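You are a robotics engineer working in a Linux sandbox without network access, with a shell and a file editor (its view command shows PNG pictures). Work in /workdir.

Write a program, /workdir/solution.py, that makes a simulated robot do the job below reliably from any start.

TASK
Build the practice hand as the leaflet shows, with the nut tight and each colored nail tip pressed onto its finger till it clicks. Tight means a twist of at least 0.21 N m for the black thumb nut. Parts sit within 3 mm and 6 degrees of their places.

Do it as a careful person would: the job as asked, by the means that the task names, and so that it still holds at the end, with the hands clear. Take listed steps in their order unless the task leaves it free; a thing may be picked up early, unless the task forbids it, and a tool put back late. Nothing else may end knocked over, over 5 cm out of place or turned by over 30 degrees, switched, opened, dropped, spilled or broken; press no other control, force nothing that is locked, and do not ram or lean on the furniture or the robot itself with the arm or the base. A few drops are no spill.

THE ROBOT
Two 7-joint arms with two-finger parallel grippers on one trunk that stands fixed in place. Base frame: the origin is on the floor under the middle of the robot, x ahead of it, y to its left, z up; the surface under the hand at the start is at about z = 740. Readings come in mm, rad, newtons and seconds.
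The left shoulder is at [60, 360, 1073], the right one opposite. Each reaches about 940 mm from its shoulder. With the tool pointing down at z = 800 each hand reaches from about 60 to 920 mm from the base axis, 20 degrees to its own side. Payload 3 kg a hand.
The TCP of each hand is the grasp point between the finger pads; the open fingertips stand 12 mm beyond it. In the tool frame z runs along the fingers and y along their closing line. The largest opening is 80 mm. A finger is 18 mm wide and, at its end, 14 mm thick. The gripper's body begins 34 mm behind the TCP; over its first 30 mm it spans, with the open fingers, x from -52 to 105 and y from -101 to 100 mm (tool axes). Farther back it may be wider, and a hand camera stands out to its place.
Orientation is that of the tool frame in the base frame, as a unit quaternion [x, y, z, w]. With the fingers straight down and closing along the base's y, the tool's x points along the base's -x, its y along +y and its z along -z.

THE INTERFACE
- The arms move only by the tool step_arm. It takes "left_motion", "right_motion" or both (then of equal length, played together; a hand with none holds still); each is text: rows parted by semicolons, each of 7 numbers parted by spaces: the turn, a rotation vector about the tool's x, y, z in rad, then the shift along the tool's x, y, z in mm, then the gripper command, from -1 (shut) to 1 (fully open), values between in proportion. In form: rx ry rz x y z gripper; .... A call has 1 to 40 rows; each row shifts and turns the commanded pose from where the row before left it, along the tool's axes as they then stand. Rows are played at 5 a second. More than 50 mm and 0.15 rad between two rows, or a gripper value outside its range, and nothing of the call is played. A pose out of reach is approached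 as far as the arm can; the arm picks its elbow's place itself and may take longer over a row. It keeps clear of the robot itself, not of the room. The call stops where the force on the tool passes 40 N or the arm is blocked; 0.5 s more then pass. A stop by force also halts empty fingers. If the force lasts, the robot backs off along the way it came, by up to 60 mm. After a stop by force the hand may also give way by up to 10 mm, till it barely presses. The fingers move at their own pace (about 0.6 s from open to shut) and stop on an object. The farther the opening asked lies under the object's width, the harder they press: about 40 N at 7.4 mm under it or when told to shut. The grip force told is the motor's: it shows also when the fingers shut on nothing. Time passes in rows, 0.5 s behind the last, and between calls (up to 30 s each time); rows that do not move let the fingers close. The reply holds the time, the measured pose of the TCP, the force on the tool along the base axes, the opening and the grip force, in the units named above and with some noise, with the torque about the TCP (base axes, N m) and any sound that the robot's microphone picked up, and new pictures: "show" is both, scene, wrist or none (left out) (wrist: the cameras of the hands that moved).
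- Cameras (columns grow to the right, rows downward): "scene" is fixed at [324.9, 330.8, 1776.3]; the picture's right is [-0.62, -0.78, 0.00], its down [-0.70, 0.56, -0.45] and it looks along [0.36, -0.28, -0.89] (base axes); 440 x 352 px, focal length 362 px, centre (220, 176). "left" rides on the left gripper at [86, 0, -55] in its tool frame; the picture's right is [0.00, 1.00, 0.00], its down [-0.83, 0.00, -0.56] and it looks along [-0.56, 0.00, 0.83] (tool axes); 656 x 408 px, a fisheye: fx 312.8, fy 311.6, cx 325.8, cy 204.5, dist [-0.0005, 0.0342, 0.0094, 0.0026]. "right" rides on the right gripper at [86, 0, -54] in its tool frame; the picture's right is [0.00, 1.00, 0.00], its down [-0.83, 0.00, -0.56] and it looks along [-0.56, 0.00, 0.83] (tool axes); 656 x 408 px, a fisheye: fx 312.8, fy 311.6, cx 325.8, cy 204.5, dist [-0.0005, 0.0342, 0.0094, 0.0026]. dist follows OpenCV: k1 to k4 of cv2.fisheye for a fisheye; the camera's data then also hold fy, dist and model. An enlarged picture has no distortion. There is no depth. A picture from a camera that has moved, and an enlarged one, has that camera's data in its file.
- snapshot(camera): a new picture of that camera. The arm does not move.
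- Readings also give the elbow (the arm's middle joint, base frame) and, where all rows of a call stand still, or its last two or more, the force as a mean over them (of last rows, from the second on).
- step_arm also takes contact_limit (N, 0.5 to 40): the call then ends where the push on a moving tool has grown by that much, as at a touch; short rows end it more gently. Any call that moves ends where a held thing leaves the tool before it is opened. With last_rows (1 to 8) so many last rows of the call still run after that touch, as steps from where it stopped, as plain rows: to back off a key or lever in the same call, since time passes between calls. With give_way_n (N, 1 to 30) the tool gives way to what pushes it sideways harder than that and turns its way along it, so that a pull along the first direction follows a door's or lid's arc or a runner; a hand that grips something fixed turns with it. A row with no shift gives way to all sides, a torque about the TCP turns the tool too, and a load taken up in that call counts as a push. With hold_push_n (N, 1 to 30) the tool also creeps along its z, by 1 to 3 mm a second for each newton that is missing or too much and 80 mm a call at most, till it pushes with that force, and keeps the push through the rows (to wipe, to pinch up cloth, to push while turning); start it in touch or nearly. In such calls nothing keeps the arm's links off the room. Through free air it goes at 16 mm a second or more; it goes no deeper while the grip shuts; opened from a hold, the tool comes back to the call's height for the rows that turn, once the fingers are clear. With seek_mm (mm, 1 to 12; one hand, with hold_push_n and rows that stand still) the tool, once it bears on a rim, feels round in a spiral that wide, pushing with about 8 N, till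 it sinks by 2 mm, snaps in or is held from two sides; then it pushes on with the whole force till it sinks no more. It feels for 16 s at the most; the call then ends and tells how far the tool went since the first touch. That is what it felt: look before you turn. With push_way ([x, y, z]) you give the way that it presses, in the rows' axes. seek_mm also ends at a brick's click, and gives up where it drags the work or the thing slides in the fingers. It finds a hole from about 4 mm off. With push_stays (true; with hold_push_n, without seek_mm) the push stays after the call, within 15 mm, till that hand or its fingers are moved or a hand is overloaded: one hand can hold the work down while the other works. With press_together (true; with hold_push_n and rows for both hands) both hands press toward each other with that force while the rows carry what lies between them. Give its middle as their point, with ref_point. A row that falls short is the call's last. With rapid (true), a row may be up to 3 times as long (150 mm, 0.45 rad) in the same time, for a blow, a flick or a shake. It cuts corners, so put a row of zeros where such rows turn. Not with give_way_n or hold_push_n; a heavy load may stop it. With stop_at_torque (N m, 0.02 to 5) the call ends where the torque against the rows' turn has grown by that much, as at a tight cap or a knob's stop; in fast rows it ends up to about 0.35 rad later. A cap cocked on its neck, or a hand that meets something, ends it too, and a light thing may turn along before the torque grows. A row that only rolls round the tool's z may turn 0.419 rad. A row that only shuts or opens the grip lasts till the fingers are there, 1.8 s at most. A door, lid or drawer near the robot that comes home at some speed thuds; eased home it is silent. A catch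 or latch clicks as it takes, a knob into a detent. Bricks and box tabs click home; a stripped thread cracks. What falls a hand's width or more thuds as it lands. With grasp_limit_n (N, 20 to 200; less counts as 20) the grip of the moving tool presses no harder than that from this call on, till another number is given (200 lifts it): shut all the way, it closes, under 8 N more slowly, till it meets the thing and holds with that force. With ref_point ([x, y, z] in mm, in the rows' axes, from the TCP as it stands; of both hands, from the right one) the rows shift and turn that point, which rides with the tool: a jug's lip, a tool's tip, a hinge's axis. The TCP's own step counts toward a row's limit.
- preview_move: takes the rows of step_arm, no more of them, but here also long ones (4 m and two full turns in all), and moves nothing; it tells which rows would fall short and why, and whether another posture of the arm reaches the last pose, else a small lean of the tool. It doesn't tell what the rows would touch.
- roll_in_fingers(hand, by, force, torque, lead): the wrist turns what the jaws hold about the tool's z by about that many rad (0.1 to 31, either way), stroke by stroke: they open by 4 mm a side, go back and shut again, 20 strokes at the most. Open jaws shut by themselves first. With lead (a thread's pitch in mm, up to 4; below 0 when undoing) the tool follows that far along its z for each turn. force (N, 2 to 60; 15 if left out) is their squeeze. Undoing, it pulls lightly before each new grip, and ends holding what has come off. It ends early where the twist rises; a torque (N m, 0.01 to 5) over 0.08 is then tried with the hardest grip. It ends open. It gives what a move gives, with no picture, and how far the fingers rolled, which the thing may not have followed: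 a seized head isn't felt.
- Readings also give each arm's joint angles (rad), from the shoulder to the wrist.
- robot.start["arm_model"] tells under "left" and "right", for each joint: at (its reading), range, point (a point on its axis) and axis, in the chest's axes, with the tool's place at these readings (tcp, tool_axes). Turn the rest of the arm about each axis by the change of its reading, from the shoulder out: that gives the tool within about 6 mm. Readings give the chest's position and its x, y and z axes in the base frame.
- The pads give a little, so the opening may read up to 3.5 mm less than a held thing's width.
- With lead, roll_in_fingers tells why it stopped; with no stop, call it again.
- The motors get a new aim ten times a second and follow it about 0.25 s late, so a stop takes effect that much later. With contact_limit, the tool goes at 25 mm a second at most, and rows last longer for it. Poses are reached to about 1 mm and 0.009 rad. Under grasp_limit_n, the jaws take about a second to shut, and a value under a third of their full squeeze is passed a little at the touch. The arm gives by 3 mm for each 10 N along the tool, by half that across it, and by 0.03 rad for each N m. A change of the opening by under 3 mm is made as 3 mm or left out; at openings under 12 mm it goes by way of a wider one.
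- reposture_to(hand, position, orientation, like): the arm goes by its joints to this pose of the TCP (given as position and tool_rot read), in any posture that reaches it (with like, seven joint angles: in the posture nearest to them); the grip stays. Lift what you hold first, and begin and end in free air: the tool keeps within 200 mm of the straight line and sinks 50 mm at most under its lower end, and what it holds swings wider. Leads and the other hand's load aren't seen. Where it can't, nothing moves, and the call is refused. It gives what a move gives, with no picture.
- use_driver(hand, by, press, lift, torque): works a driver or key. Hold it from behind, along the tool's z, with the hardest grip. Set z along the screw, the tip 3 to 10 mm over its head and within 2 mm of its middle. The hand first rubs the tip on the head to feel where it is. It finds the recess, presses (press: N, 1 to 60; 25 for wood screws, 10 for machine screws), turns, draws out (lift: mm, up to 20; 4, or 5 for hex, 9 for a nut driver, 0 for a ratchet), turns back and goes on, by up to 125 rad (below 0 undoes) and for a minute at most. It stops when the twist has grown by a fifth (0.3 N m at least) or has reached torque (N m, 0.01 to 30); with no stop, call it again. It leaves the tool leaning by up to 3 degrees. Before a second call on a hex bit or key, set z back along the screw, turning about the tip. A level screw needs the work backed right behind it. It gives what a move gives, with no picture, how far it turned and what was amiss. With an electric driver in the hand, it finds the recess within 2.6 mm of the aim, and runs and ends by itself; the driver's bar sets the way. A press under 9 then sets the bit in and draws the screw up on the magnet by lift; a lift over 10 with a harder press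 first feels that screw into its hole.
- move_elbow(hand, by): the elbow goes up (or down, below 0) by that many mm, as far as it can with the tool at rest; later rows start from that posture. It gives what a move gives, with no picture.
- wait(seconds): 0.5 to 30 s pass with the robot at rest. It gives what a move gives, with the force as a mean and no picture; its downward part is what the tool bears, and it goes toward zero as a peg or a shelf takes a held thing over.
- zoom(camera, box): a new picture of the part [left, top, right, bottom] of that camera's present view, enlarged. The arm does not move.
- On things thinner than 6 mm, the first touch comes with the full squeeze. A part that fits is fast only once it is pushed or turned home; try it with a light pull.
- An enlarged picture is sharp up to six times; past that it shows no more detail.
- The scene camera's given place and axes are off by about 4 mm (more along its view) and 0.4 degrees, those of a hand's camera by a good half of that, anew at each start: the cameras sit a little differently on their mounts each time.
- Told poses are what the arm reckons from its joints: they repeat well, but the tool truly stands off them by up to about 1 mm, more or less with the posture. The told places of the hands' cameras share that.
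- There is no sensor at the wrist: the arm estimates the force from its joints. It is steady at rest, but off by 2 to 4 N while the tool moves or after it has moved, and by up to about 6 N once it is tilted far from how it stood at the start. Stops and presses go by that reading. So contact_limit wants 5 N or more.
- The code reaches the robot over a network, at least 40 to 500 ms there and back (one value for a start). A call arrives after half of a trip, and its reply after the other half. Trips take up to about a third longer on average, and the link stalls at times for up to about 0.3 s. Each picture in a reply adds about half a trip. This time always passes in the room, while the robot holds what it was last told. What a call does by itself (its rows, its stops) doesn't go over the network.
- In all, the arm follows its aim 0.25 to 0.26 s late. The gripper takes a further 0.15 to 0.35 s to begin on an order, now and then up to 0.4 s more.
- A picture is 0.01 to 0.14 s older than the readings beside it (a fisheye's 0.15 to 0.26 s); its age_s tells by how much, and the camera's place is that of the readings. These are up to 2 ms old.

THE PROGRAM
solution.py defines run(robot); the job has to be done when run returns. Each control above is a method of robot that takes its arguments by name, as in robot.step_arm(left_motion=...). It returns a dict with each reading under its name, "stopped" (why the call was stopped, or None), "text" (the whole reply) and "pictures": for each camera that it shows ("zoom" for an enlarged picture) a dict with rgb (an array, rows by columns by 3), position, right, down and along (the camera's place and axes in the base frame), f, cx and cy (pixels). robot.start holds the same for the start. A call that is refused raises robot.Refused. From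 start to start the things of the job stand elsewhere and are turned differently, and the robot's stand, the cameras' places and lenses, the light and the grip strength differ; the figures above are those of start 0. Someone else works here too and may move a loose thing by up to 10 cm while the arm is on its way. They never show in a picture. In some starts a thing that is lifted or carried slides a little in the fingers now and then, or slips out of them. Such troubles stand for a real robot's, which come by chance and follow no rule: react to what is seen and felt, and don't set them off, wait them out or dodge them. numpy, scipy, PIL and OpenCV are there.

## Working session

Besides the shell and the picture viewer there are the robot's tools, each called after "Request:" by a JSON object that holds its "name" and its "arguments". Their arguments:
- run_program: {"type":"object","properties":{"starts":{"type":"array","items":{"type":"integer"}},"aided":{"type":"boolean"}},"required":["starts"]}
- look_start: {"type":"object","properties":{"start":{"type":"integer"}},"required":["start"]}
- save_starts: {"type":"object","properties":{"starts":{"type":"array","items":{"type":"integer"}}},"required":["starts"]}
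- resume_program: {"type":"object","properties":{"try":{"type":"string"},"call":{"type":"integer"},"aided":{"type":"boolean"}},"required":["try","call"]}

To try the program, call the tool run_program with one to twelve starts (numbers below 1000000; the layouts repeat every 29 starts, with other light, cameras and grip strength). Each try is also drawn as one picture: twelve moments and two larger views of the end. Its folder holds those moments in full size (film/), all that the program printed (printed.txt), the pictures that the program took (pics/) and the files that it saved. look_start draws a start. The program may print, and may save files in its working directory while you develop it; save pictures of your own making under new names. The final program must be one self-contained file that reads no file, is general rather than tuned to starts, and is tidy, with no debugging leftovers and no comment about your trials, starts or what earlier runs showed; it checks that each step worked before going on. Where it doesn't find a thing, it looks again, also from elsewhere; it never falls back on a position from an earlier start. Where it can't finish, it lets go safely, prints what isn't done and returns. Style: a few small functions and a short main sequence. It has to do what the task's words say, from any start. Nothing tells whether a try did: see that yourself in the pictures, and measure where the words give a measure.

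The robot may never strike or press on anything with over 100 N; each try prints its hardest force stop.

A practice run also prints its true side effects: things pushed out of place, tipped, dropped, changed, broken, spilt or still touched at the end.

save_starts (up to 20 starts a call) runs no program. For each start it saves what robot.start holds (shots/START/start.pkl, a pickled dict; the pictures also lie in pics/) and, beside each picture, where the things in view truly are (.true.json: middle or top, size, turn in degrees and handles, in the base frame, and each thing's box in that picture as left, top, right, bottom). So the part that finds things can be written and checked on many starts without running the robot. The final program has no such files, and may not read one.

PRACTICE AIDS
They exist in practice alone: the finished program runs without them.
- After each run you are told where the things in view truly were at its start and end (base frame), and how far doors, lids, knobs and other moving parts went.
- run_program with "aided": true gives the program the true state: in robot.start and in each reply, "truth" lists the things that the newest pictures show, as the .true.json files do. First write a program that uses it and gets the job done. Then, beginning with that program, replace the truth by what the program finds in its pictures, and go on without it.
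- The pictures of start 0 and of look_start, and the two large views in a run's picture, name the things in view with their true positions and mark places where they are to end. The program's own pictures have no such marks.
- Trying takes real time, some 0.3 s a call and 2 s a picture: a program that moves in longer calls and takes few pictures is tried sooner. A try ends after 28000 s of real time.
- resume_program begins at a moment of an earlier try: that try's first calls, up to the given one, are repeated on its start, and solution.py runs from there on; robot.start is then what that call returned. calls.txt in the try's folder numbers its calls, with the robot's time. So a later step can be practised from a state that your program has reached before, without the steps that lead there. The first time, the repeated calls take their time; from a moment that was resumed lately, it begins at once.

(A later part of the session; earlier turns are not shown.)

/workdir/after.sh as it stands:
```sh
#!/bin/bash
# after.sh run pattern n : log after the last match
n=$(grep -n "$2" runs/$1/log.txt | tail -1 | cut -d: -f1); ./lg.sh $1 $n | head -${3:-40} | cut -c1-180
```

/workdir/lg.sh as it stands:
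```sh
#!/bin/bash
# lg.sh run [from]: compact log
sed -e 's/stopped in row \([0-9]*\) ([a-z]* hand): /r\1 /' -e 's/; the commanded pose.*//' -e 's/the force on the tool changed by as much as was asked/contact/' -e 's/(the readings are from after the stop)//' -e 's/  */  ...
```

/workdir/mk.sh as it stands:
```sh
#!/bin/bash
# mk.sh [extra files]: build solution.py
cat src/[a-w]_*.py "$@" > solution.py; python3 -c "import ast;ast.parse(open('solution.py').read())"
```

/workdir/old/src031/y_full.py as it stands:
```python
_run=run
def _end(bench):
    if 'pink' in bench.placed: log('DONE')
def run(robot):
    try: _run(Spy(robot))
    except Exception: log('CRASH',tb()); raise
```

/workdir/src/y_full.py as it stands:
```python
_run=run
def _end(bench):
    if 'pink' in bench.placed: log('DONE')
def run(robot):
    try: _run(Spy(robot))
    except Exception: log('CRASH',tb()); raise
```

Request:
{"name": "run_program", "arguments": {"starts": [1,3,6,9,13,16], "aided": true}}

```text
start 1: the program ran to its end; ended at 641 s after 365 calls; force stops 0; side effects: none; picture: runs/033_start1/film.png
truly, at the start (base frame, mm): practice hand palm middle [551.0, 94.0, 749.0], turned 6.0 degrees; practice hand cover middle [666.0, 377.0, 746.0], turned -15.0 degrees; practice thumb middle [856.0, -60.0, 749.0], turned -10.0 degrees; practice index finger middle [593.0, -258.0, 749.0], turned -13.0 degrees; practice middle finger middle [860.0, -430.0, 749.0], turned 63.0 degrees; practice ring finger middle [847.0, -167.0, 749.0], turned 172.0 degrees; practice little finger middle [467.0, -301.0, 749.0], turned 138.0 degrees; black thumb nut middle [644.0, 122.0, 748.0], turned -122.0 degrees; teal nail tip middle [823.0, 156.0, 762.0], turned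 -101.0 degrees; red nail tip middle [849.0, 289.0, 762.0], turned -101.0 degrees; pink nail tip middle [832.0, 200.0, 762.0], turned -101.0 degrees; purple nail tip middle [815.0, 112.0, 762.0], turned -101.0 degrees; orange nail tip middle [840.0, 245.0, 762.0], turned -101.0 degrees; nail tip holder middle [833.0, 200.0, 751.0], turned -101.0 degrees
truly, at the end (base frame, mm): practice hand palm middle [551.0, 94.0, 749.0], turned 6.0 degrees; practice hand cover middle [666.0, 377.0, 746.0], turned -15.0 degrees; practice thumb middle [692.0, -275.0, 749.0], turned -85.0 degrees; practice index finger middle [593.0, -258.0, 749.0], turned -13.0 degrees; practice middle finger middle [860.0, -430.0, 749.0], turned 63.0 degrees; practice ring finger middle [700.0, -362.0, 749.0], turned -180.0 degrees; practice little finger middle [467.0, -301.0, 749.0], turned 138.0 degrees; black thumb nut middle [644.0, 122.0, 748.0], turned -122.0 degrees; teal nail tip middle [847.0, 135.0, 750.0], turned 69.0 degrees; red nail tip middle [702.0, 247.0, 744.0], turned -89.0 degrees; pink nail tip middle [832.0, 200.0, 762.0], turned -101.0 degrees; purple nail tip middle [815.0, 109.0, 762.0], turned -77.0 degrees; orange nail tip middle [856.0, 265.0, 750.0], turned -63.0 degrees
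red: it slipped out of the jaws; looking for it again
ok red
teal: it slipped out of the jaws; looking for it again
FAILED teal Failed('it is nowhere to be seen') @ run:1601 > insist:1472 > drop_and_take:1585 > pick:1307 > find:960
orange: it slipped out of the jaws; looking for it again
FAILED orange Failed('there is no way to get at it') @ run:1601 > insist:1472 > drop_and_take:1585 > pick:1320 > draw_out:1256

start 3: the program ran to its end; ended at 431 s after 217 calls; force stops 0; side effects: none; picture: runs/033_start3/film.png
truly, at the start (base frame, mm): practice hand palm middle [434.0, 287.0, 749.0], turned -8.0 degrees; practice hand cover middle [417.0, 431.0, 746.0], turned 174.0 degrees; practice thumb middle [561.0, -388.0, 749.0], turned 10.0 degrees; practice index finger middle [714.0, -257.0, 749.0], turned 102.0 degrees; practice middle finger middle [469.0, -241.0, 749.0], turned 21.0 degrees; practice ring finger middle [681.0, -133.0, 749.0], turned -8.0 degrees; practice little finger middle [572.0, -232.0, 749.0], turned -7.0 degrees; black thumb nut middle [849.0, 386.0, 748.0], turned 91.0 degrees; teal nail tip middle [675.0, 337.0, 762.0], turned -84.0 degrees; red nail tip middle [662.0, 471.0, 762.0], turned -84.0 degrees; pink nail tip middle [671.0, 381.0, 762.0], turned -84.0 degrees; purple nail tip middle [680.0, 292.0, 762.0], turned -84.0 degrees; orange nail tip middle [666.0, 426.0, 762.0], turned -84.0 degrees; nail tip holder middle [673.0, 382.0, 751.0], turned -84.0 degrees
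truly, at the end (base frame, mm): practice hand palm middle [434.0, 287.0, 749.0], turned -8.0 degrees; practice hand cover middle [417.0, 431.0, 746.0], turned 174.0 degrees; practice thumb middle [561.0, -388.0, 749.0], turned 10.0 degrees; practice index finger middle [714.0, -257.0, 749.0], turned 102.0 degrees; practice middle finger middle [469.0, -241.0, 749.0], turned 21.0 degrees; practice ring finger middle [681.0, -133.0, 749.0], turned -8.0 degrees; practice little finger middle [572.0, -232.0, 749.0], turned -7.0 degrees; black thumb nut middle [849.0, 386.0, 748.0], turned 91.0 degrees; teal nail tip middle [439.0, 15.0, 744.0], turned 90.0 degrees; red nail tip middle [586.0, 420.0, 744.0], turned -89.0 degrees; pink nail tip middle [671.0, 381.0, 762.0], turned -84.0 degrees; purple nail tip middle [680.0, 292.0, 762.0], turned -84.0 degrees; orange nail tip middle [586.0, 362.0, 744.0], turned -90.0 degrees; nail tip holder middle [673.0, 382.0, 751.0], turned -84.0 degrees
red: it slipped out of the jaws; looking for it again
ok red
teal: it slipped out of the jaws; looking for it again
ok teal
orange: it slipped out of the jaws; looking for it again
ok orange

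start 6: the program ran to its end; ended at 323 s after 177 calls; force stops 0; side effects: none; picture: runs/033_start6/film.png
truly, at the start (base frame, mm): practice hand palm middle [847.0, 301.0, 749.0], turned -90.0 degrees; practice hand cover middle [620.0, 372.0, 746.0], turned -56.0 degrees; practice thumb middle [798.0, 111.0, 749.0], turned 46.0 degrees; practice index finger middle [473.0, -44.0, 749.0], turned -62.0 degrees; practice middle finger middle [554.0, -340.0, 749.0], turned 143.0 degrees; practice ring finger middle [588.0, -206.0, 749.0], turned -124.0 degrees; practice little finger middle [786.0, -133.0, 749.0], turned 76.0 degrees; black thumb nut middle [749.0, 438.0, 748.0], turned 171.0 degrees; teal nail tip middle [736.0, 234.0, 762.0], turned -97.0 degrees; red nail tip middle [753.0, 368.0, 762.0], turned -97.0 degrees; pink nail tip middle [741.0, 278.0, 762.0], turned -97.0 degrees; purple nail tip middle [730.0, 189.0, 762.0], turned -97.0 degrees; orange nail tip middle [747.0, 323.0, 762.0], turned -97.0 degrees; nail tip holder middle [743.0, 278.0, 751.0], turned -97.0 degrees; leaflet middle [968.0, -84.0, 873.0], turned -84.0 degrees
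truly, at the end (base frame, mm): practice hand palm middle [847.0, 301.0, 749.0], turned -90.0 degrees; practice hand cover middle [620.0, 372.0, 746.0], turned -56.0 degrees; practice thumb middle [614.0, 218.0, 749.0], turned -31.0 degrees; practice index finger middle [473.0, -44.0, 749.0], turned -62.0 degrees; practice middle finger middle [554.0, -340.0, 749.0], turned 143.0 degrees; practice ring finger middle [588.0, -206.0, 749.0], turned -124.0 degrees; practice little finger middle [786.0, -133.0, 749.0], turned 76.0 degrees; black thumb nut middle [749.0, 438.0, 748.0], turned 171.0 degrees; teal nail tip middle [471.0, 43.0, 744.0], turned -90.0 degrees; red nail tip middle [673.0, 304.0, 744.0], turned -90.0 degrees; pink nail tip middle [744.0, 278.0, 762.0], turned -98.0 degrees; purple nail tip middle [731.0, 189.0, 762.0], turned -98.0 degrees; orange nail tip middle [555.0, 273.0, 744.0], turned 150.0 degrees
red: it slipped out of the jaws; looking for it again
ok red
teal: it slipped out of the jaws; looking for it again
ok teal
orange: it slipped out of the jaws; looking for it again
ok orange

start 9: the program ran to its end; ended at 456 s after 214 calls; force stops 0; side effects: none; picture: runs/033_start9/film.png
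truly, at the start (base frame, mm): practice hand palm middle [500.0, 156.0, 749.0], turned 34.0 degrees; practice hand cover middle [464.0, 300.0, 746.0], turned -21.0 degrees; practice thumb middle [467.0, -228.0, 749.0], turned 14.0 degrees; practice index finger middle [640.0, -466.0, 749.0], turned -96.0 degrees; practice middle finger middle [750.0, -168.0, 749.0], turned 14.0 degrees; practice ring finger middle [722.0, -285.0, 749.0], turned 42.0 degrees; practice little finger middle [510.0, -394.0, 749.0], turned -111.0 degrees; black thumb nut middle [626.0, 89.0, 748.0], turned 68.0 degrees; teal nail tip middle [750.0, 152.0, 762.0], turned -99.0 degrees; red nail tip middle [771.0, 286.0, 762.0], turned -99.0 degrees; pink nail tip middle [757.0, 197.0, 762.0], turned -99.0 degrees; purple nail tip middle [744.0, 108.0, 762.0], turned -99.0 degrees; orange nail tip middle [764.0, 241.0, 762.0], turned -99.0 degrees; nail tip holder middle [759.0, 196.0, 751.0], turned -99.0 degrees; leaflet middle [905.0, -161.0, 873.0], turned -90.0 degrees
truly, at the end (base frame, mm): practice hand palm middle [500.0, 156.0, 749.0], turned 34.0 degrees; practice hand cover middle [464.0, 300.0, 746.0], turned -21.0 degrees; practice thumb middle [467.0, -228.0, 749.0], turned 14.0 degrees; practice index finger middle [640.0, -466.0, 749.0], turned -96.0 degrees; practice middle finger middle [642.0, -333.0, 749.0], turned 30.0 degrees; practice ring finger middle [722.0, -285.0, 749.0], turned 42.0 degrees; practice little finger middle [510.0, -394.0, 749.0], turned -111.0 degrees; black thumb nut middle [626.0, 89.0, 748.0], turned 68.0 degrees; teal nail tip middle [672.0, 159.0, 744.0], turned -90.0 degrees; red nail tip middle [700.0, 305.0, 744.0], turned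 -120.0 degrees; pink nail tip middle [757.0, 197.0, 762.0], turned -99.0 degrees; purple nail tip middle [744.0, 108.0, 762.0], turned -99.0 degrees; orange nail tip middle [672.0, 247.0, 744.0], turned -89.0 degrees
middle: it has been moved; looking for it again
red: it slipped out of the jaws; looking for it again
ok red
teal: it slipped out of the jaws; looking for it again
ok teal
orange: it slipped out of the jaws; looking for it again
ok orange

start 13: the program ran to its end; ended at 746 s after 318 calls; force stops 0; side effects: none; picture: runs/033_start13/film.png
truly, at the start (base frame, mm): practice hand palm middle [584.0, 270.0, 749.0], turned -177.0 degrees; practice hand cover middle [714.0, 517.0, 746.0], turned -12.0 degrees; practice thumb middle [623.0, -233.0, 749.0], turned -6.0 degrees; practice index finger middle [725.0, -136.0, 749.0], turned -157.0 degrees; practice middle finger middle [742.0, -237.0, 749.0], turned -89.0 degrees; practice ring finger middle [640.0, -127.0, 749.0], turned -156.0 degrees; practice little finger middle [722.0, -331.0, 749.0], turned 164.0 degrees; black thumb nut middle [495.0, 319.0, 748.0], turned -57.0 degrees; teal nail tip middle [839.0, 272.0, 762.0], turned -104.0 degrees; red nail tip middle [873.0, 403.0, 762.0], turned -104.0 degrees; pink nail tip middle [850.0, 315.0, 762.0], turned -104.0 degrees; purple nail tip middle [828.0, 228.0, 762.0], turned -104.0 degrees; orange nail tip middle [862.0, 359.0, 762.0], turned -104.0 degrees; leaflet middle [922.0, -41.0, 873.0], turned -93.0 degrees
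truly, at the end (base frame, mm): practice hand palm middle [584.0, 270.0, 749.0], turned -177.0 degrees; practice hand cover middle [714.0, 517.0, 746.0], turned -12.0 degrees; practice thumb middle [623.0, -233.0, 749.0], turned -6.0 degrees; practice index finger middle [725.0, -136.0, 749.0], turned -157.0 degrees; practice middle finger middle [742.0, -237.0, 749.0], turned -89.0 degrees; practice ring finger middle [640.0, -127.0, 749.0], turned -156.0 degrees; practice little finger middle [722.0, -331.0, 749.0], turned 164.0 degrees; black thumb nut middle [495.0, 319.0, 748.0], turned -57.0 degrees; teal nail tip middle [442.0, 15.0, 744.0], turned -89.0 degrees; red nail tip middle [498.0, -14.0, 744.0], turned 89.0 degrees; pink nail tip middle [850.0, 315.0, 762.0], turned -104.0 degrees; purple nail tip middle [828.0, 228.0, 762.0], turned -103.0 degrees; orange nail tip middle [700.0, 361.0, 744.0], turned 179.0 degrees
red: it slipped out of the jaws; looking for it again
red: it has slid in the jaws; looking for it again
ok red
teal: it slipped out of the jaws; looking for it again
ok teal
orange: it slipped out of the jaws; looking for it again
ok orange

start 16: the program ran to its end; ended at 367 s after 180 calls; force stops 0; side effects: none; picture: runs/033_start16/film.png
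truly, at the start (base frame, mm): practice hand palm middle [502.0, 129.0, 749.0], turned -22.0 degrees; practice hand cover middle [669.0, 288.0, 746.0], turned -144.0 degrees; practice thumb middle [838.0, -124.0, 749.0], turned 167.0 degrees; practice index finger middle [517.0, -260.0, 749.0], turned -66.0 degrees; practice middle finger middle [729.0, -432.0, 749.0], turned 84.0 degrees; practice ring finger middle [753.0, -276.0, 749.0], turned 73.0 degrees; practice little finger middle [507.0, -52.0, 749.0], turned -4.0 degrees; black thumb nut middle [453.0, 285.0, 748.0], turned -8.0 degrees; teal nail tip middle [818.0, 158.0, 762.0], turned -82.0 degrees; red nail tip middle [798.0, 292.0, 762.0], turned -82.0 degrees; pink nail tip middle [811.0, 203.0, 762.0], turned -82.0 degrees; purple nail tip middle [824.0, 114.0, 762.0], turned -82.0 degrees; orange nail tip middle [805.0, 247.0, 762.0], turned -82.0 degrees; nail tip holder middle [813.0, 203.0, 751.0], turned -82.0 degrees
truly, at the end (base frame, mm): practice hand palm middle [502.0, 129.0, 749.0], turned -22.0 degrees; practice hand cover middle [631.0, 380.0, 746.0], turned -142.0 degrees; practice thumb middle [643.0, -217.0, 749.0], turned -180.0 degrees; practice index finger middle [517.0, -260.0, 749.0], turned -66.0 degrees; practice middle finger middle [729.0, -432.0, 749.0], turned 84.0 degrees; practice ring finger middle [753.0, -276.0, 749.0], turned 73.0 degrees; practice little finger middle [507.0, -52.0, 749.0], turned -4.0 degrees; black thumb nut middle [453.0, 285.0, 748.0], turned -8.0 degrees; teal nail tip middle [701.0, 130.0, 744.0], turned -89.0 degrees; red nail tip middle [701.0, 189.0, 744.0], turned -59.0 degrees; pink nail tip middle [811.0, 202.0, 762.0],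 turned -82.0 degrees; purple nail tip middle [824.0, 113.0, 762.0], turned -82.0 degrees; orange nail tip middle [702.0, 275.0, 744.0], turned -90.0 degrees
red: it slipped out of the jaws; looking for it again
ok red
teal: it slipped out of the jaws; looking for it again
ok teal
orange: it slipped out of the jaws; looking for it again
ok orange
```

```bash
cd /workdir; ./after.sh 033_start1 "===== drop_and_take teal" 2000 | sed '2,${/=====/q}' | grep -v "best.*of [15] \|ELBOW\| now " | cut -c1-150| head -70
```

```text
[214] ===== drop_and_take teal
[217] best v48 teal of 12 at [828.92 154.83 757.92 0. 0. -10.24] sup 0.88
[217] RACK -1 -44.63542816403714 [836.92 199.11 739.72 0. 0. -10.24]
[219] fit v49 teal moved [-0.33 0.44 0.17 0. -0. -0.38] at [828.68 155.32 758.09 0. -0. -10.61] sup 0.97
[221] left cl9 t 396.6 [825.4, 156.4, 770.2] F [0.4, -1.0, 0.2] w 29.6 STOP None {}
[222] fit v50 teal moved [ 0.15 0.23 0.53 0. 0. -0.23] at [828.87 155.52 758.62 0. 0. -10.84] sup 0.97
[222] TRUTH teal mine-true [-0.49 0.74 0.45] yaw 0.2 tilt 0 true [823.0, 156.0, 762.0] -101.0 [758.0, 765.0]
[222] correct [ 0.16 -0.25 0.91]
[223] left cl7 t 397.8 [825.8, 156.3, 771.5] F [0.4, 0.3, -0.7] w 29.6 STOP None {}
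[226] INJECT teal [831.82 144.3 782.72 0. 0. -8.94]
[227] LOST teal it slipped out of the jaws
[232] best v51 teal of 12 at [838.43 134.78 748.7 -14.31 12.71 -16.16] sup 0.83
[232] best v51 teal of 12 at [837.98 136.76 755.36 177.67 -20.72 -0.9 ] sup 0.95
[232] socket 0.33
[232] colour 0.71
[234] gap -3.5 [ 0.19 -0.78 -0.04]
[234] EXAMINE teal [839.23 135.86 753.37 178.79 -20.88 -0. ] sup 0.94 1.00 []
[234] TRUTH teal mine-true [-1.07 -0.65 -0.46] yaw 70.6 tilt 180 true [834.0, 138.0, 750.0] 77.0 [746.0, 753.0]
[234] DRAG teal left press 2 pose [835.4 135.92 767.23 -4.71 -17.59 -29.75] way [ 28.28 -28.28 0. ]
[236] left cl6 t 416.8 [835.3, 135.4, 767.9] F [0.0, 0.2, 0.3] w 0.0 STOP r10 contact
[236] touch [-0.1 -0.52 0.67]
[237] dragged [ 28.2 -28.02 -1.83] [0.6, -0.2, -2.0]
[243] best v53 teal of 12 at [849.29 141.63 739. 1.21 1.1 108.71] sup 0.70
[243] best v53 teal of 12 at [ 847.69 143.54 746.03 -109.47 -139.23 0.86] sup 0.57
[243] socket 0.67
[244] best v54 teal of 12 at [870.39 123.33 736.2 -8.72 2.87 71.22] sup 0.21
[244] best v54 teal of 12 at [ 882.25 112.03 753.3 -130.79 112.12 6.47] sup 0.26
[244] socket 1.24
[250] best v55 teal of 12 at [849.58 139.01 740.66 31.09 8.94 111.47] sup 0.67
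[250] best v55 teal of 12 at [ 847. 139.45 747.26 -77.25 -139.56 5.7 ] sup 0.53
[250] socket 0.91
[250] colour 0.27
[251] best v56 teal of 12 at [848.79 135.32 746.4 6.13 23.06 -62.91] sup 0.65
[251] best v56 teal of 12 at [ 846.82 136.97 751.77 -148.19 77.4 32.91] sup 0.56
[251] socket 1.01
[251] colour 0.26
[253] gap -34.5 [ 0.78 2.51 -0.59]
[253] EXAMINE teal [869.48 124.04 710.86 -2.23 33.87 -57.57] sup 0.70 0.45 []
[253] TRUTH teal mine-true [ 22.78 -6.66 -33.01] yaw 140.8 tilt 139 true [846.0, 135.0, 750.0] 70.0 [738.0, 763.0]
[254] gap -15.7 [-1.01 -1.02 -2.42]
[254] EXAMINE teal [855.51 135.45 731.44 30.93 9.37 111.2 ] sup 0.68 0.46 []
[254] TRUTH teal mine-true [ 13.36 -5.84 -17.07] yaw -46.3 tilt 139 true [846.0, 135.0, 750.0] 70.0 [738.0, 763.0]
[259] best v59 teal of 12 at [841.14 141.51 753.36 37.55 8.54 122.31] sup 0.62
[259] best v59 teal of 12 at [ 840.39 144.86 758.05 -88.52 -137.33 -0.92] sup 0.52
[259] socket 1.03
[260] best v60 teal of 12 at [823.81 152.24 754.75 2.56 1.79 -36.17] sup 0.55
[260] best v60 teal of 12 at [ 824.73 160.11 760.95 -170.19 10.6 -4.68] sup 0.62
[260] socket 1.04
[266] best v61 teal of 12 at [ 841.75 128.66 738.92 -7.21 27.79 -163.92] sup 0.67
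[266] best v61 teal of 12 at [ 847.87 139.09 747.54 -87.55 -137.75 -9.9 ] sup 0.55
[266] socket 0.98
[266] colour 0.15
[267] best v62 teal of 12 at [819. 154.85 757.23 6.15 3.74 167.18] sup 0.60
[267] best v62 teal of 12 at [827.56 143.81 761.74 171.72 -20.08 -10.34] sup 0.44
[267] socket 1.01
[269] gap 1.6 [ 0.42 -0.49 1.09]
[269] EXAMINE teal [ 835.36 132.94 748.44 -5.71 26.59 -163.9 ] sup 0.62 0.53 []
[269] TRUTH teal mine-true [-3.97 -1.62 1.88] yaw 34.0 tilt 139 true [846.0, 135.0, 750.0] 70.0 [738.0, 763.0]
[277] best v64 teal of 12 at [679.47 -81.18 756.14 10.23 16.86 85.16] sup 0.47
[277] best v64 teal of 12 at [678.2 -82.8 763.42 114.85 115.16 24.58] sup 0.42
[277] socket 1.00
[288] best v65 teal of 12 at [678.69 -97.39 758.47 -9.61 9.18 -90.33] sup 0.52
[288] best v65 teal of 12 at [ 692.54 -88.45 771.54 -134.57 -117.82 16.76] sup 0.39
[288] socket 0.99
[299] best v66 teal of 12 at [678.24 -81.86 757.79 17.8 11.97 91.62] sup 0.48
[299] best v66 teal of 12 at [ 692.55 -98.42 772.05 124.02 -120.79 -16.13] sup 0.41
[299] socket 0.99
[300] EXC Failed('it is nowhere to be seen') @ run:1601 > insist:1472 > drop_and_take:1585 > pick:1307 > find:960
[300] ===== drop_and_take orange
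```

```bash
cd /workdir; ./mk.sh src/x_hooks.py src/y_full.py; cp -r src old/src034
```

```text
(no output)
```

Request:
{"name": "run_program", "arguments": {"starts": [41,42,43,44,45,46,47,48,58,59,60,61], "aided": true}}

```text
start 41: the program ran to its end; ended at 904 s after 361 calls; force stops 0; side effects: none; picture: runs/034_start41/film.png
truly, at the start (base frame, mm): practice hand palm middle [705.0, 173.0, 749.0], turned 65.0 degrees; practice hand cover middle [633.0, 309.0, 746.0], turned 16.0 degrees; practice thumb middle [716.0, -270.0, 749.0], turned 135.0 degrees; practice index finger middle [798.0, -269.0, 749.0], turned 156.0 degrees; practice middle finger middle [758.0, -397.0, 749.0], turned 82.0 degrees; practice ring finger middle [819.0, -155.0, 749.0], turned 142.0 degrees; practice little finger middle [650.0, -402.0, 749.0], turned 76.0 degrees; black thumb nut middle [736.0, 408.0, 748.0], turned -90.0 degrees; teal nail tip middle [825.0, 200.0, 762.0], turned -91.0 degrees; red nail tip middle [826.0, 335.0, 762.0], turned -91.0 degrees; pink nail tip middle [825.0, 245.0, 762.0], turned -91.0 degrees; purple nail tip middle [824.0, 155.0, 762.0], turned -91.0 degrees; orange nail tip middle [826.0, 290.0, 762.0], turned -91.0 degrees; nail tip holder middle [827.0, 245.0, 751.0], turned -91.0 degrees
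truly, at the end (base frame, mm): practice hand palm middle [745.0, -40.0, 771.0], turned -89.0 degrees; practice hand cover middle [744.0, -41.0, 786.0], turned -90.0 degrees; practice thumb middle [723.0, 17.0, 775.0], turned -149.0 degrees; practice index finger middle [673.0, 2.0, 775.0], turned -112.0 degrees; practice middle finger middle [666.0, -28.0, 775.0], turned -95.0 degrees; practice ring finger middle [670.0, -57.0, 775.0], turned -79.0 degrees; practice little finger middle [680.0, -84.0, 775.0], turned -63.0 degrees; black thumb nut middle [741.0, -40.0, 801.0], turned -140.0 degrees; teal nail tip middle [707.0, 49.0, 782.0], turned -148.0 degrees; red nail tip middle [632.0, 16.0, 782.0], turned -112.0 degrees; pink nail tip middle [619.0, -24.0, 782.0], turned -95.0 degrees; purple nail tip middle [627.0, -65.0, 782.0], turned -80.0 degrees; orange nail tip middle [646.0, -98.0, 782.0], turned -65.0 degrees
The hand is built.

start 42: the program ran to its end; ended at 896 s after 331 calls; force stops 0; side effects: none; picture: runs/034_start42/film.png
truly, at the start (base frame, mm): practice hand palm middle [585.0, 270.0, 749.0], turned -177.0 degrees; practice hand cover middle [714.0, 516.0, 746.0], turned -12.0 degrees; practice thumb middle [623.0, -233.0, 749.0], turned -6.0 degrees; practice index finger middle [725.0, -136.0, 749.0], turned -157.0 degrees; practice middle finger middle [742.0, -237.0, 749.0], turned -89.0 degrees; practice ring finger middle [640.0, -127.0, 749.0], turned -156.0 degrees; practice little finger middle [722.0, -331.0, 749.0], turned 164.0 degrees; black thumb nut middle [495.0, 319.0, 748.0], turned -57.0 degrees; teal nail tip middle [839.0, 272.0, 762.0], turned -104.0 degrees; red nail tip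 middle [873.0, 402.0, 762.0], turned -104.0 degrees; pink nail tip middle [850.0, 315.0, 762.0], turned -104.0 degrees; purple nail tip middle [828.0, 228.0, 762.0], turned -104.0 degrees; orange nail tip middle [862.0, 359.0, 762.0], turned -104.0 degrees; leaflet middle [922.0, -41.0, 873.0], turned -93.0 degrees
truly, at the end (base frame, mm): practice hand palm middle [695.0, 60.0, 771.0], turned -90.0 degrees; practice hand cover middle [695.0, 59.0, 786.0], turned -90.0 degrees; practice thumb middle [674.0, 117.0, 775.0], turned -151.0 degrees; practice index finger middle [623.0, 103.0, 775.0], turned -113.0 degrees; practice middle finger middle [616.0, 74.0, 775.0], turned -97.0 degrees; practice ring finger middle [619.0, 44.0, 775.0], turned -80.0 degrees; practice little finger middle [629.0, 17.0, 775.0], turned -63.0 degrees; black thumb nut middle [691.0, 60.0, 801.0], turned -95.0 degrees; teal nail tip middle [659.0, 151.0, 782.0], turned -151.0 degrees; red nail tip middle [582.0, 118.0, 782.0], turned -114.0 degrees; pink nail tip middle [569.0, 80.0, 782.0], turned -96.0 degrees; purple nail tip middle [575.0, 37.0, 782.0], turned -80.0 degrees; orange nail tip middle [594.0, 3.0, 782.0], turned -64.0 degrees
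ring: it has been moved; looking for it again
The hand is built.

start 43: the program ran to its end; ended at 906 s after 345 calls; force stops 0; side effects: none; picture: runs/034_start43/film.png
truly, at the start (base frame, mm): practice hand palm middle [607.0, 259.0, 749.0], turned 14.0 degrees; practice hand cover middle [438.0, 384.0, 746.0], turned 132.0 degrees; practice thumb middle [473.0, -66.0, 749.0], turned 177.0 degrees; practice index finger middle [661.0, -283.0, 749.0], turned -173.0 degrees; practice middle finger middle [647.0, -105.0, 749.0], turned -65.0 degrees; practice ring finger middle [571.0, -396.0, 749.0], turned 153.0 degrees; practice little finger middle [799.0, -179.0, 749.0], turned 29.0 degrees; black thumb nut middle [806.0, 158.0, 748.0], turned 168.0 degrees; teal nail tip middle [734.0, 291.0, 762.0], turned -99.0 degrees; red nail tip middle [756.0, 424.0, 762.0], turned -99.0 degrees; pink nail tip middle [741.0, 335.0, 762.0], turned -99.0 degrees; purple nail tip middle [727.0, 247.0, 762.0], turned -99.0 degrees; orange nail tip middle [748.0, 380.0, 762.0], turned -99.0 degrees; nail tip holder middle [743.0, 335.0, 751.0], turned -99.0 degrees
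truly, at the end (base frame, mm): practice hand palm middle [694.0, 60.0, 771.0], turned -91.0 degrees; practice hand cover middle [695.0, 59.0, 786.0], turned -90.0 degrees; practice thumb middle [674.0, 118.0, 775.0], turned -150.0 degrees; practice index finger middle [623.0, 104.0, 775.0], turned -112.0 degrees; practice middle finger middle [616.0, 75.0, 775.0], turned -97.0 degrees; practice ring finger middle [619.0, 46.0, 775.0], turned -81.0 degrees; practice little finger middle [628.0, 19.0, 775.0], turned -64.0 degrees; black thumb nut middle [691.0, 60.0, 801.0], turned 102.0 degrees; teal nail tip middle [659.0, 151.0, 782.0], turned -150.0 degrees; red nail tip middle [582.0, 118.0, 782.0], turned -113.0 degrees; pink nail tip middle [569.0, 81.0, 782.0], turned -97.0 degrees; purple nail tip middle [575.0, 40.0, 782.0], turned -82.0 degrees; orange nail tip middle [593.0, 5.0, 782.0], turned -65.0 degrees
The hand is built.

start 44: the program ran to its end; ended at 1374 s after 522 calls; force stops 0; side effects: none; picture: runs/034_start44/film.png
truly, at the start (base frame, mm): practice hand palm middle [529.0, 161.0, 749.0], turned 7.0 degrees; practice hand cover middle [576.0, 350.0, 746.0], turned 90.0 degrees; practice thumb middle [778.0, -86.0, 749.0], turned 17.0 degrees; practice index finger middle [774.0, -297.0, 749.0], turned -15.0 degrees; practice middle finger middle [636.0, -402.0, 749.0], turned 32.0 degrees; practice ring finger middle [525.0, -153.0, 749.0], turned -139.0 degrees; practice little finger middle [764.0, -528.0, 749.0], turned -79.0 degrees; black thumb nut middle [891.0, 254.0, 748.0], turned -96.0 degrees; teal nail tip middle [764.0, 169.0, 762.0], turned -89.0 degrees; red nail tip middle [762.0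, 304.0, 762.0], turned -89.0 degrees; pink nail tip middle [763.0, 214.0, 762.0], turned -89.0 degrees; purple nail tip middle [765.0, 124.0, 762.0], turned -89.0 degrees; orange nail tip middle [763.0, 259.0, 762.0], turned -89.0 degrees; nail tip holder middle [765.0, 214.0, 751.0], turned -89.0 degrees
truly, at the end (base frame, mm): practice hand palm middle [695.0, -41.0, 771.0], turned -90.0 degrees; practice hand cover middle [695.0, -41.0, 786.0], turned -90.0 degrees; practice thumb middle [674.0, 17.0, 775.0], turned -150.0 degrees; practice index finger middle [623.0, 2.0, 775.0], turned -112.0 degrees; practice middle finger middle [616.0, -27.0, 775.0], turned -96.0 degrees; practice ring finger middle [620.0, -56.0, 775.0], turned -80.0 degrees; practice little finger middle [630.0, -84.0, 775.0], turned -62.0 degrees; black thumb nut middle [691.0, -40.0, 801.0], turned -157.0 degrees; teal nail tip middle [659.0, 50.0, 782.0], turned -150.0 degrees; red nail tip middle [582.0, 17.0, 782.0], turned -112.0 degrees; pink nail tip middle [569.0, -22.0, 782.0], turned -96.0 degrees; purple nail tip middle [576.0, -63.0, 782.0], turned -80.0 degrees; orange nail tip middle [595.0, -99.0, 782.0], turned -63.0 degrees
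thumb: the jaws did not get it; looking for it again
palm: it slipped out of the jaws; looking for it again
palm: it slipped out of the jaws; looking for it again
thumb: it slipped out of the jaws; looking for it again
ring: it slipped out of the jaws; looking for it again
purple: it slipped out of the jaws; looking for it again
The hand is built.

start 45: the program ran to its end; ended at 988 s after 386 calls; force stops 0; side effects: none; picture: runs/034_start45/film.png
truly, at the start (base frame, mm): practice hand palm middle [502.0, 129.0, 749.0], turned -22.0 degrees; practice hand cover middle [669.0, 288.0, 746.0], turned -144.0 degrees; practice thumb middle [838.0, -124.0, 749.0], turned 167.0 degrees; practice index finger middle [517.0, -260.0, 749.0], turned -66.0 degrees; practice middle finger middle [729.0, -432.0, 749.0], turned 84.0 degrees; practice ring finger middle [753.0, -276.0, 749.0], turned 73.0 degrees; practice little finger middle [507.0, -52.0, 749.0], turned -4.0 degrees; black thumb nut middle [453.0, 285.0, 748.0], turned -8.0 degrees; teal nail tip middle [818.0, 158.0, 762.0], turned -82.0 degrees; red nail tip middle [798.0, 292.0, 762.0], turned -82.0 degrees; pink nail tip middle [811.0, 203.0, 762.0], turned -82.0 degrees; purple nail tip middle [824.0, 114.0, 762.0], turned -82.0 degrees; orange nail tip middle [805.0, 247.0, 762.0], turned -82.0 degrees; nail tip holder middle [813.0, 203.0, 751.0], turned -82.0 degrees
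truly, at the end (base frame, mm): practice hand palm middle [695.0, -39.0, 771.0], turned -91.0 degrees; practice hand cover middle [695.0, -41.0, 786.0], turned -90.0 degrees; practice thumb middle [674.0, 17.0, 775.0], turned -148.0 degrees; practice index finger middle [623.0, 4.0, 775.0], turned -112.0 degrees; practice middle finger middle [616.0, -26.0, 775.0], turned -96.0 degrees; practice ring finger middle [619.0, -55.0, 775.0], turned -80.0 degrees; practice little finger middle [629.0, -82.0, 775.0], turned -63.0 degrees; black thumb nut middle [691.0, -40.0, 801.0], turned -94.0 degrees; teal nail tip middle [657.0, 49.0, 782.0], turned -147.0 degrees; red nail tip middle [582.0, 18.0, 782.0], turned -113.0 degrees; pink nail tip middle [570.0, -21.0, 782.0], turned -96.0 degrees; purple nail tip middle [576.0, -63.0, 782.0], turned -80.0 degrees; orange nail tip middle [595.0, -96.0, 782.0], turned -63.0 degrees
nut: it slipped out of the jaws; looking for it again
The hand is built.

start 46: the program ran to its end; ended at 958 s after 330 calls; force stops 0; side effects: none; picture: runs/034_start46/film.png
truly, at the start (base frame, mm): practice hand palm middle [540.0, 233.0, 749.0], turned -141.0 degrees; practice hand cover middle [629.0, 399.0, 746.0], turned -139.0 degrees; practice thumb middle [626.0, -144.0, 749.0], turned -144.0 degrees; practice index finger middle [644.0, -347.0, 749.0], turned -126.0 degrees; practice middle finger middle [781.0, -312.0, 749.0], turned -12.0 degrees; practice ring finger middle [501.0, -261.0, 749.0], turned -169.0 degrees; practice little finger middle [431.0, -80.0, 749.0], turned 116.0 degrees; black thumb nut middle [819.0, 413.0, 748.0], turned 165.0 degrees; teal nail tip middle [762.0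, 189.0, 762.0], turned -93.0 degrees; red nail tip middle [768.0, 324.0, 762.0], turned -93.0 degrees; pink nail tip middle [764.0, 234.0, 762.0], turned -93.0 degrees; purple nail tip middle [760.0, 144.0, 762.0], turned -93.0 degrees; orange nail tip middle [766.0, 279.0, 762.0], turned -93.0 degrees; nail tip holder middle [766.0, 234.0, 751.0], turned -93.0 degrees
truly, at the end (base frame, mm): practice hand palm middle [645.0, 10.0, 771.0], turned -90.0 degrees; practice hand cover middle [644.0, 10.0, 786.0], turned -91.0 degrees; practice thumb middle [624.0, 68.0, 775.0], turned -150.0 degrees; practice index finger middle [573.0, 53.0, 775.0], turned -112.0 degrees; practice middle finger middle [566.0, 24.0, 775.0], turned -96.0 degrees; practice ring finger middle [570.0, -5.0, 775.0], turned -80.0 degrees; practice little finger middle [580.0, -33.0, 775.0], turned -63.0 degrees; black thumb nut middle [641.0, 10.0, 801.0], turned 110.0 degrees; teal nail tip middle [609.0, 101.0, 782.0], turned -150.0 degrees; red nail tip middle [532.0, 68.0, 782.0], turned -112.0 degrees; pink nail tip middle [520.0, 29.0, 782.0], turned -96.0 degrees; purple nail tip middle [526.0, -12.0, 782.0], turned -80.0 degrees; orange nail tip middle [545.0, -47.0, 782.0], turned -64.0 degrees
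The hand is built.

start 47: the program ran to its end; ended at 1042 s after 385 calls; force stops 0; side effects: none; picture: runs/034_start47/film.png
truly, at the start (base frame, mm): practice hand palm middle [771.0, 622.0, 749.0], turned -86.0 degrees; practice hand cover middle [601.0, 359.0, 746.0], turned -123.0 degrees; practice thumb middle [548.0, -40.0, 749.0], turned 156.0 degrees; practice index finger middle [747.0, -219.0, 749.0], turned -37.0 degrees; practice middle finger middle [540.0, -327.0, 749.0], turned 36.0 degrees; practice ring finger middle [713.0, -57.0, 749.0], turned 108.0 degrees; practice little finger middle [433.0, 20.0, 749.0], turned -105.0 degrees; black thumb nut middle [876.0, 520.0, 748.0], turned -64.0 degrees; teal nail tip middle [834.0, 221.0, 762.0], turned -77.0 degrees; red nail tip middle [804.0, 353.0, 762.0], turned -77.0 degrees; pink nail tip middle [824.0, 265.0, 762.0], turned -77.0 degrees; purple nail tip middle [844.0, 177.0, 762.0], turned -77.0 degrees; orange nail tip middle [814.0, 309.0, 762.0], turned -77.0 degrees; nail tip holder middle [825.0, 266.0, 751.0], turned -77.0 degrees; leaflet middle [1000.0, 59.0, 873.0], turned -88.0 degrees
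truly, at the end (base frame, mm): practice hand palm middle [695.0, 110.0, 771.0], turned -89.0 degrees; practice hand cover middle [695.0, 109.0, 786.0], turned -90.0 degrees; practice thumb middle [673.0, 167.0, 775.0], turned -149.0 degrees; practice index finger middle [622.0, 152.0, 775.0], turned -111.0 degrees; practice middle finger middle [616.0, 122.0, 775.0], turned -95.0 degrees; practice ring finger middle [619.0, 92.0, 775.0], turned -79.0 degrees; practice little finger middle [630.0, 66.0, 775.0], turned -62.0 degrees; black thumb nut middle [691.0, 110.0, 801.0], turned -95.0 degrees; teal nail tip middle [657.0, 199.0, 782.0], turned -149.0 degrees; red nail tip middle [581.0, 166.0, 782.0], turned -112.0 degrees; pink nail tip middle [569.0, 126.0, 782.0], turned -95.0 degrees; purple nail tip middle [576.0, 85.0, 782.0], turned -79.0 degrees; orange nail tip middle [596.0, 51.0, 782.0], turned -64.0 degrees
purple: the jaws did not get it; looking for it again
The hand is built.

start 48: the program ran to its end; ended at 856 s after 330 calls; force stops 1, the hardest at 40 N; side effects: none; picture: runs/034_start48/film.png
truly, at the start (base frame, mm): practice hand palm middle [471.0, 89.0, 749.0], turned -131.0 degrees; practice hand cover middle [794.0, 457.0, 746.0], turned 167.0 degrees; practice thumb middle [792.0, -291.0, 749.0], turned -28.0 degrees; practice index finger middle [724.0, -475.0, 749.0], turned -128.0 degrees; practice middle finger middle [461.0, -392.0, 749.0], turned 14.0 degrees; practice ring finger middle [632.0, -192.0, 749.0], turned 134.0 degrees; practice little finger middle [622.0, -290.0, 749.0], turned -149.0 degrees; black thumb nut middle [605.0, 301.0, 748.0], turned 112.0 degrees; teal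 nail tip middle [761.0, 160.0, 762.0], turned -94.0 degrees; red nail tip middle [769.0, 295.0, 762.0], turned -94.0 degrees; pink nail tip middle [764.0, 205.0, 762.0], turned -94.0 degrees; purple nail tip middle [758.0, 115.0, 762.0], turned -94.0 degrees; orange nail tip middle [766.0, 250.0, 762.0], turned -94.0 degrees
truly, at the end (base frame, mm): practice hand palm middle [695.0, -40.0, 771.0], turned -89.0 degrees; practice hand cover middle [695.0, -41.0, 786.0], turned -90.0 degrees; practice thumb middle [673.0, 17.0, 775.0], turned -149.0 degrees; practice index finger middle [623.0, 2.0, 775.0], turned -112.0 degrees; practice middle finger middle [616.0, -29.0, 775.0], turned -94.0 degrees; practice ring finger middle [620.0, -58.0, 775.0], turned -79.0 degrees; practice little finger middle [631.0, -84.0, 775.0], turned -61.0 degrees; black thumb nut middle [691.0, -40.0, 801.0], turned 52.0 degrees; teal nail tip middle [657.0, 49.0, 782.0], turned -148.0 degrees; red nail tip middle [582.0, 16.0, 782.0], turned -112.0 degrees; pink nail tip middle [569.0, -26.0, 782.0], turned -94.0 degrees; purple nail tip middle [576.0, -66.0, 782.0], turned -79.0 degrees; orange nail tip middle [597.0, -99.0, 782.0], turned -62.0 degrees
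index: it has been moved; looking for it again
The hand is built.

start 58: the program ran to its end; ended at 901 s after 351 calls; force stops 0; side effects: none; picture: runs/034_start58/film.png
truly, at the start (base frame, mm): practice hand palm middle [651.0, 340.0, 749.0], turned -58.0 degrees; practice hand cover middle [454.0, 380.0, 746.0], turned 32.0 degrees; practice thumb middle [714.0, -290.0, 749.0], turned -86.0 degrees; practice index finger middle [836.0, -197.0, 749.0], turned 58.0 degrees; practice middle finger middle [476.0, 71.0, 749.0], turned 111.0 degrees; practice ring finger middle [648.0, -68.0, 749.0], turned 35.0 degrees; practice little finger middle [518.0, -66.0, 749.0], turned -120.0 degrees; black thumb nut middle [627.0, 461.0, 748.0], turned -142.0 degrees; teal nail tip middle [768.0, 325.0, 762.0], turned -90.0 degrees; red nail tip middle [768.0, 460.0, 762.0], turned -90.0 degrees; pink nail tip middle [768.0, 370.0, 762.0], turned -90.0 degrees; purple nail tip middle [768.0, 280.0, 762.0], turned -90.0 degrees; orange nail tip middle [768.0, 415.0, 762.0], turned -90.0 degrees
truly, at the end (base frame, mm): practice hand palm middle [695.0, 109.0, 771.0], turned -89.0 degrees; practice hand cover middle [694.0, 110.0, 786.0], turned -90.0 degrees; practice thumb middle [674.0, 167.0, 775.0], turned -150.0 degrees; practice index finger middle [623.0, 152.0, 775.0], turned -112.0 degrees; practice middle finger middle [616.0, 122.0, 775.0], turned -96.0 degrees; practice ring finger middle [620.0, 93.0, 775.0], turned -80.0 degrees; practice little finger middle [630.0, 66.0, 775.0], turned -63.0 degrees; black thumb nut middle [691.0, 110.0, 801.0], turned 179.0 degrees; teal nail tip middle [658.0, 199.0, 782.0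], turned -149.0 degrees; red nail tip middle [582.0, 167.0, 782.0], turned -112.0 degrees; pink nail tip middle [570.0, 127.0, 782.0], turned -96.0 degrees; purple nail tip middle [576.0, 85.0, 782.0], turned -80.0 degrees; orange nail tip middle [596.0, 52.0, 782.0], turned -64.0 degrees
The hand is built.

start 59: the program ran to its end; ended at 1073 s after 417 calls; force stops 0; side effects: none; picture: runs/034_start59/film.png
truly, at the start (base frame, mm): practice hand palm middle [551.0, 94.0, 749.0], turned 6.0 degrees; practice hand cover middle [666.0, 377.0, 746.0], turned -15.0 degrees; practice thumb middle [856.0, -60.0, 749.0], turned -10.0 degrees; practice index finger middle [593.0, -258.0, 749.0], turned -13.0 degrees; practice middle finger middle [860.0, -430.0, 749.0], turned 63.0 degrees; practice ring finger middle [847.0, -167.0, 749.0], turned 172.0 degrees; practice little finger middle [467.0, -301.0, 749.0], turned 138.0 degrees; black thumb nut middle [644.0, 122.0, 748.0], turned -122.0 degrees; teal nail tip middle [823.0, 156.0, 762.0], turned -101.0 degrees; red nail tip middle [849.0, 289.0, 762.0], turned -101.0 degrees; pink nail tip middle [832.0, 201.0, 762.0], turned -101.0 degrees; purple nail tip middle [815.0, 112.0, 762.0], turned -101.0 degrees; orange nail tip middle [840.0, 245.0, 762.0], turned -101.0 degrees; nail tip holder middle [833.0, 200.0, 751.0], turned -101.0 degrees
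truly, at the end (base frame, mm): practice hand palm middle [744.0, -90.0, 771.0], turned -90.0 degrees; practice hand cover middle [744.0, -91.0, 786.0], turned -90.0 degrees; practice thumb middle [723.0, -33.0, 775.0], turned -150.0 degrees; practice index finger middle [672.0, -48.0, 775.0], turned -112.0 degrees; practice middle finger middle [665.0, -78.0, 775.0], turned -95.0 degrees; practice ring finger middle [669.0, -107.0, 775.0], turned -79.0 degrees; practice little finger middle [680.0, -134.0, 775.0], turned -62.0 degrees; black thumb nut middle [741.0, -90.0, 801.0], turned -128.0 degrees; teal nail tip middle [707.0, 0.0, 782.0], turned -149.0 degrees; red nail tip middle [631.0, -34.0, 782.0], turned -112.0 degrees; pink nail tip middle [619.0, -74.0, 782.0], turned -95.0 degrees; purple nail tip middle [626.0, -115.0, 782.0], turned -80.0 degrees; orange nail tip middle [645.0, -148.0, 782.0], turned -63.0 degrees
The hand is built.

start 60: the program ran to its end; ended at 904 s after 350 calls; force stops 0; side effects: none; picture: runs/034_start60/film.png
truly, at the start (base frame, mm): practice hand palm middle [631.0, 260.0, 749.0], turned 112.0 degrees; practice hand cover middle [628.0, 445.0, 746.0], turned 23.0 degrees; practice thumb middle [687.0, -191.0, 749.0], turned -88.0 degrees; practice index finger middle [654.0, -418.0, 749.0], turned -76.0 degrees; practice middle finger middle [839.0, -288.0, 749.0], turned -42.0 degrees; practice ring finger middle [660.0, -118.0, 749.0], turned -56.0 degrees; practice little finger middle [645.0, -296.0, 749.0], turned 139.0 degrees; black thumb nut middle [840.0, 479.0, 748.0], turned 25.0 degrees; teal nail tip middle [793.0, 234.0, 762.0], turned -92.0 degrees; red nail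 tip middle [797.0, 369.0, 762.0], turned -92.0 degrees; pink nail tip middle [794.0, 279.0, 762.0], turned -92.0 degrees; purple nail tip middle [792.0, 189.0, 762.0], turned -92.0 degrees; orange nail tip middle [796.0, 324.0, 762.0], turned -92.0 degrees
truly, at the end (base frame, mm): practice hand palm middle [745.0, 9.0, 771.0], turned -90.0 degrees; practice hand cover middle [745.0, 9.0, 786.0], turned -90.0 degrees; practice thumb middle [724.0, 67.0, 775.0], turned -151.0 degrees; practice index finger middle [674.0, 53.0, 775.0], turned -113.0 degrees; practice middle finger middle [667.0, 24.0, 775.0], turned -96.0 degrees; practice ring finger middle [670.0, -6.0, 775.0], turned -81.0 degrees; practice little finger middle [680.0, -33.0, 775.0], turned -64.0 degrees; black thumb nut middle [741.0, 10.0, 801.0], turned -31.0 degrees; teal nail tip middle [709.0, 100.0, 782.0], turned -150.0 degrees; red nail tip middle [633.0, 67.0, 782.0], turned -113.0 degrees; pink nail tip middle [620.0, 29.0, 782.0], turned -97.0 degrees; purple nail tip middle [626.0, -12.0, 782.0], turned -82.0 degrees; orange nail tip middle [645.0, -47.0, 782.0], turned -64.0 degrees
The hand is built.

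start 61: the program ran to its end; ended at 956 s after 334 calls; force stops 0; side effects: none; picture: runs/034_start61/film.png
truly, at the start (base frame, mm): practice hand palm middle [434.0, 287.0, 749.0], turned -8.0 degrees; practice hand cover middle [417.0, 431.0, 746.0], turned 174.0 degrees; practice thumb middle [561.0, -388.0, 749.0], turned 10.0 degrees; practice index finger middle [714.0, -257.0, 749.0], turned 101.0 degrees; practice middle finger middle [469.0, -241.0, 749.0], turned 21.0 degrees; practice ring finger middle [681.0, -133.0, 749.0], turned -8.0 degrees; practice little finger middle [572.0, -232.0, 749.0], turned -7.0 degrees; black thumb nut middle [849.0, 385.0, 748.0], turned 91.0 degrees; teal nail tip middle [675.0, 337.0, 762.0], turned -84.0 degrees; red nail tip middle [662.0, 471.0, 762.0], turned -84.0 degrees; pink nail tip middle [671.0, 381.0, 762.0], turned -84.0 degrees; purple nail tip middle [680.0, 292.0, 762.0], turned -84.0 degrees; orange nail tip middle [667.0, 426.0, 762.0], turned -84.0 degrees; nail tip holder middle [673.0, 382.0, 751.0], turned -84.0 degrees; leaflet middle [920.0, -59.0, 873.0], turned -92.0 degrees
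truly, at the end (base frame, mm): practice hand palm middle [645.0, 60.0, 771.0], turned -90.0 degrees; practice hand cover middle [645.0, 59.0, 786.0], turned -90.0 degrees; practice thumb middle [624.0, 117.0, 775.0], turned -149.0 degrees; practice index finger middle [573.0, 103.0, 775.0], turned -112.0 degrees; practice middle finger middle [567.0, 74.0, 775.0], turned -96.0 degrees; practice ring finger middle [570.0, 44.0, 775.0], turned -80.0 degrees; practice little finger middle [580.0, 18.0, 775.0], turned -64.0 degrees; black thumb nut middle [641.0, 60.0, 801.0], turned 36.0 degrees; teal nail tip middle [608.0, 150.0, 782.0], turned -149.0 degrees; red nail tip middle [532.0, 117.0, 782.0], turned -112.0 degrees; pink nail tip middle [520.0, 79.0, 782.0], turned -97.0 degrees; purple nail tip middle [526.0, 38.0, 782.0], turned -80.0 degrees; orange nail tip middle [545.0, 4.0, 782.0], turned -64.0 degrees; nail tip holder middle [673.0, 382.0, 751.0], turned -84.0 degrees
The hand is built.
```

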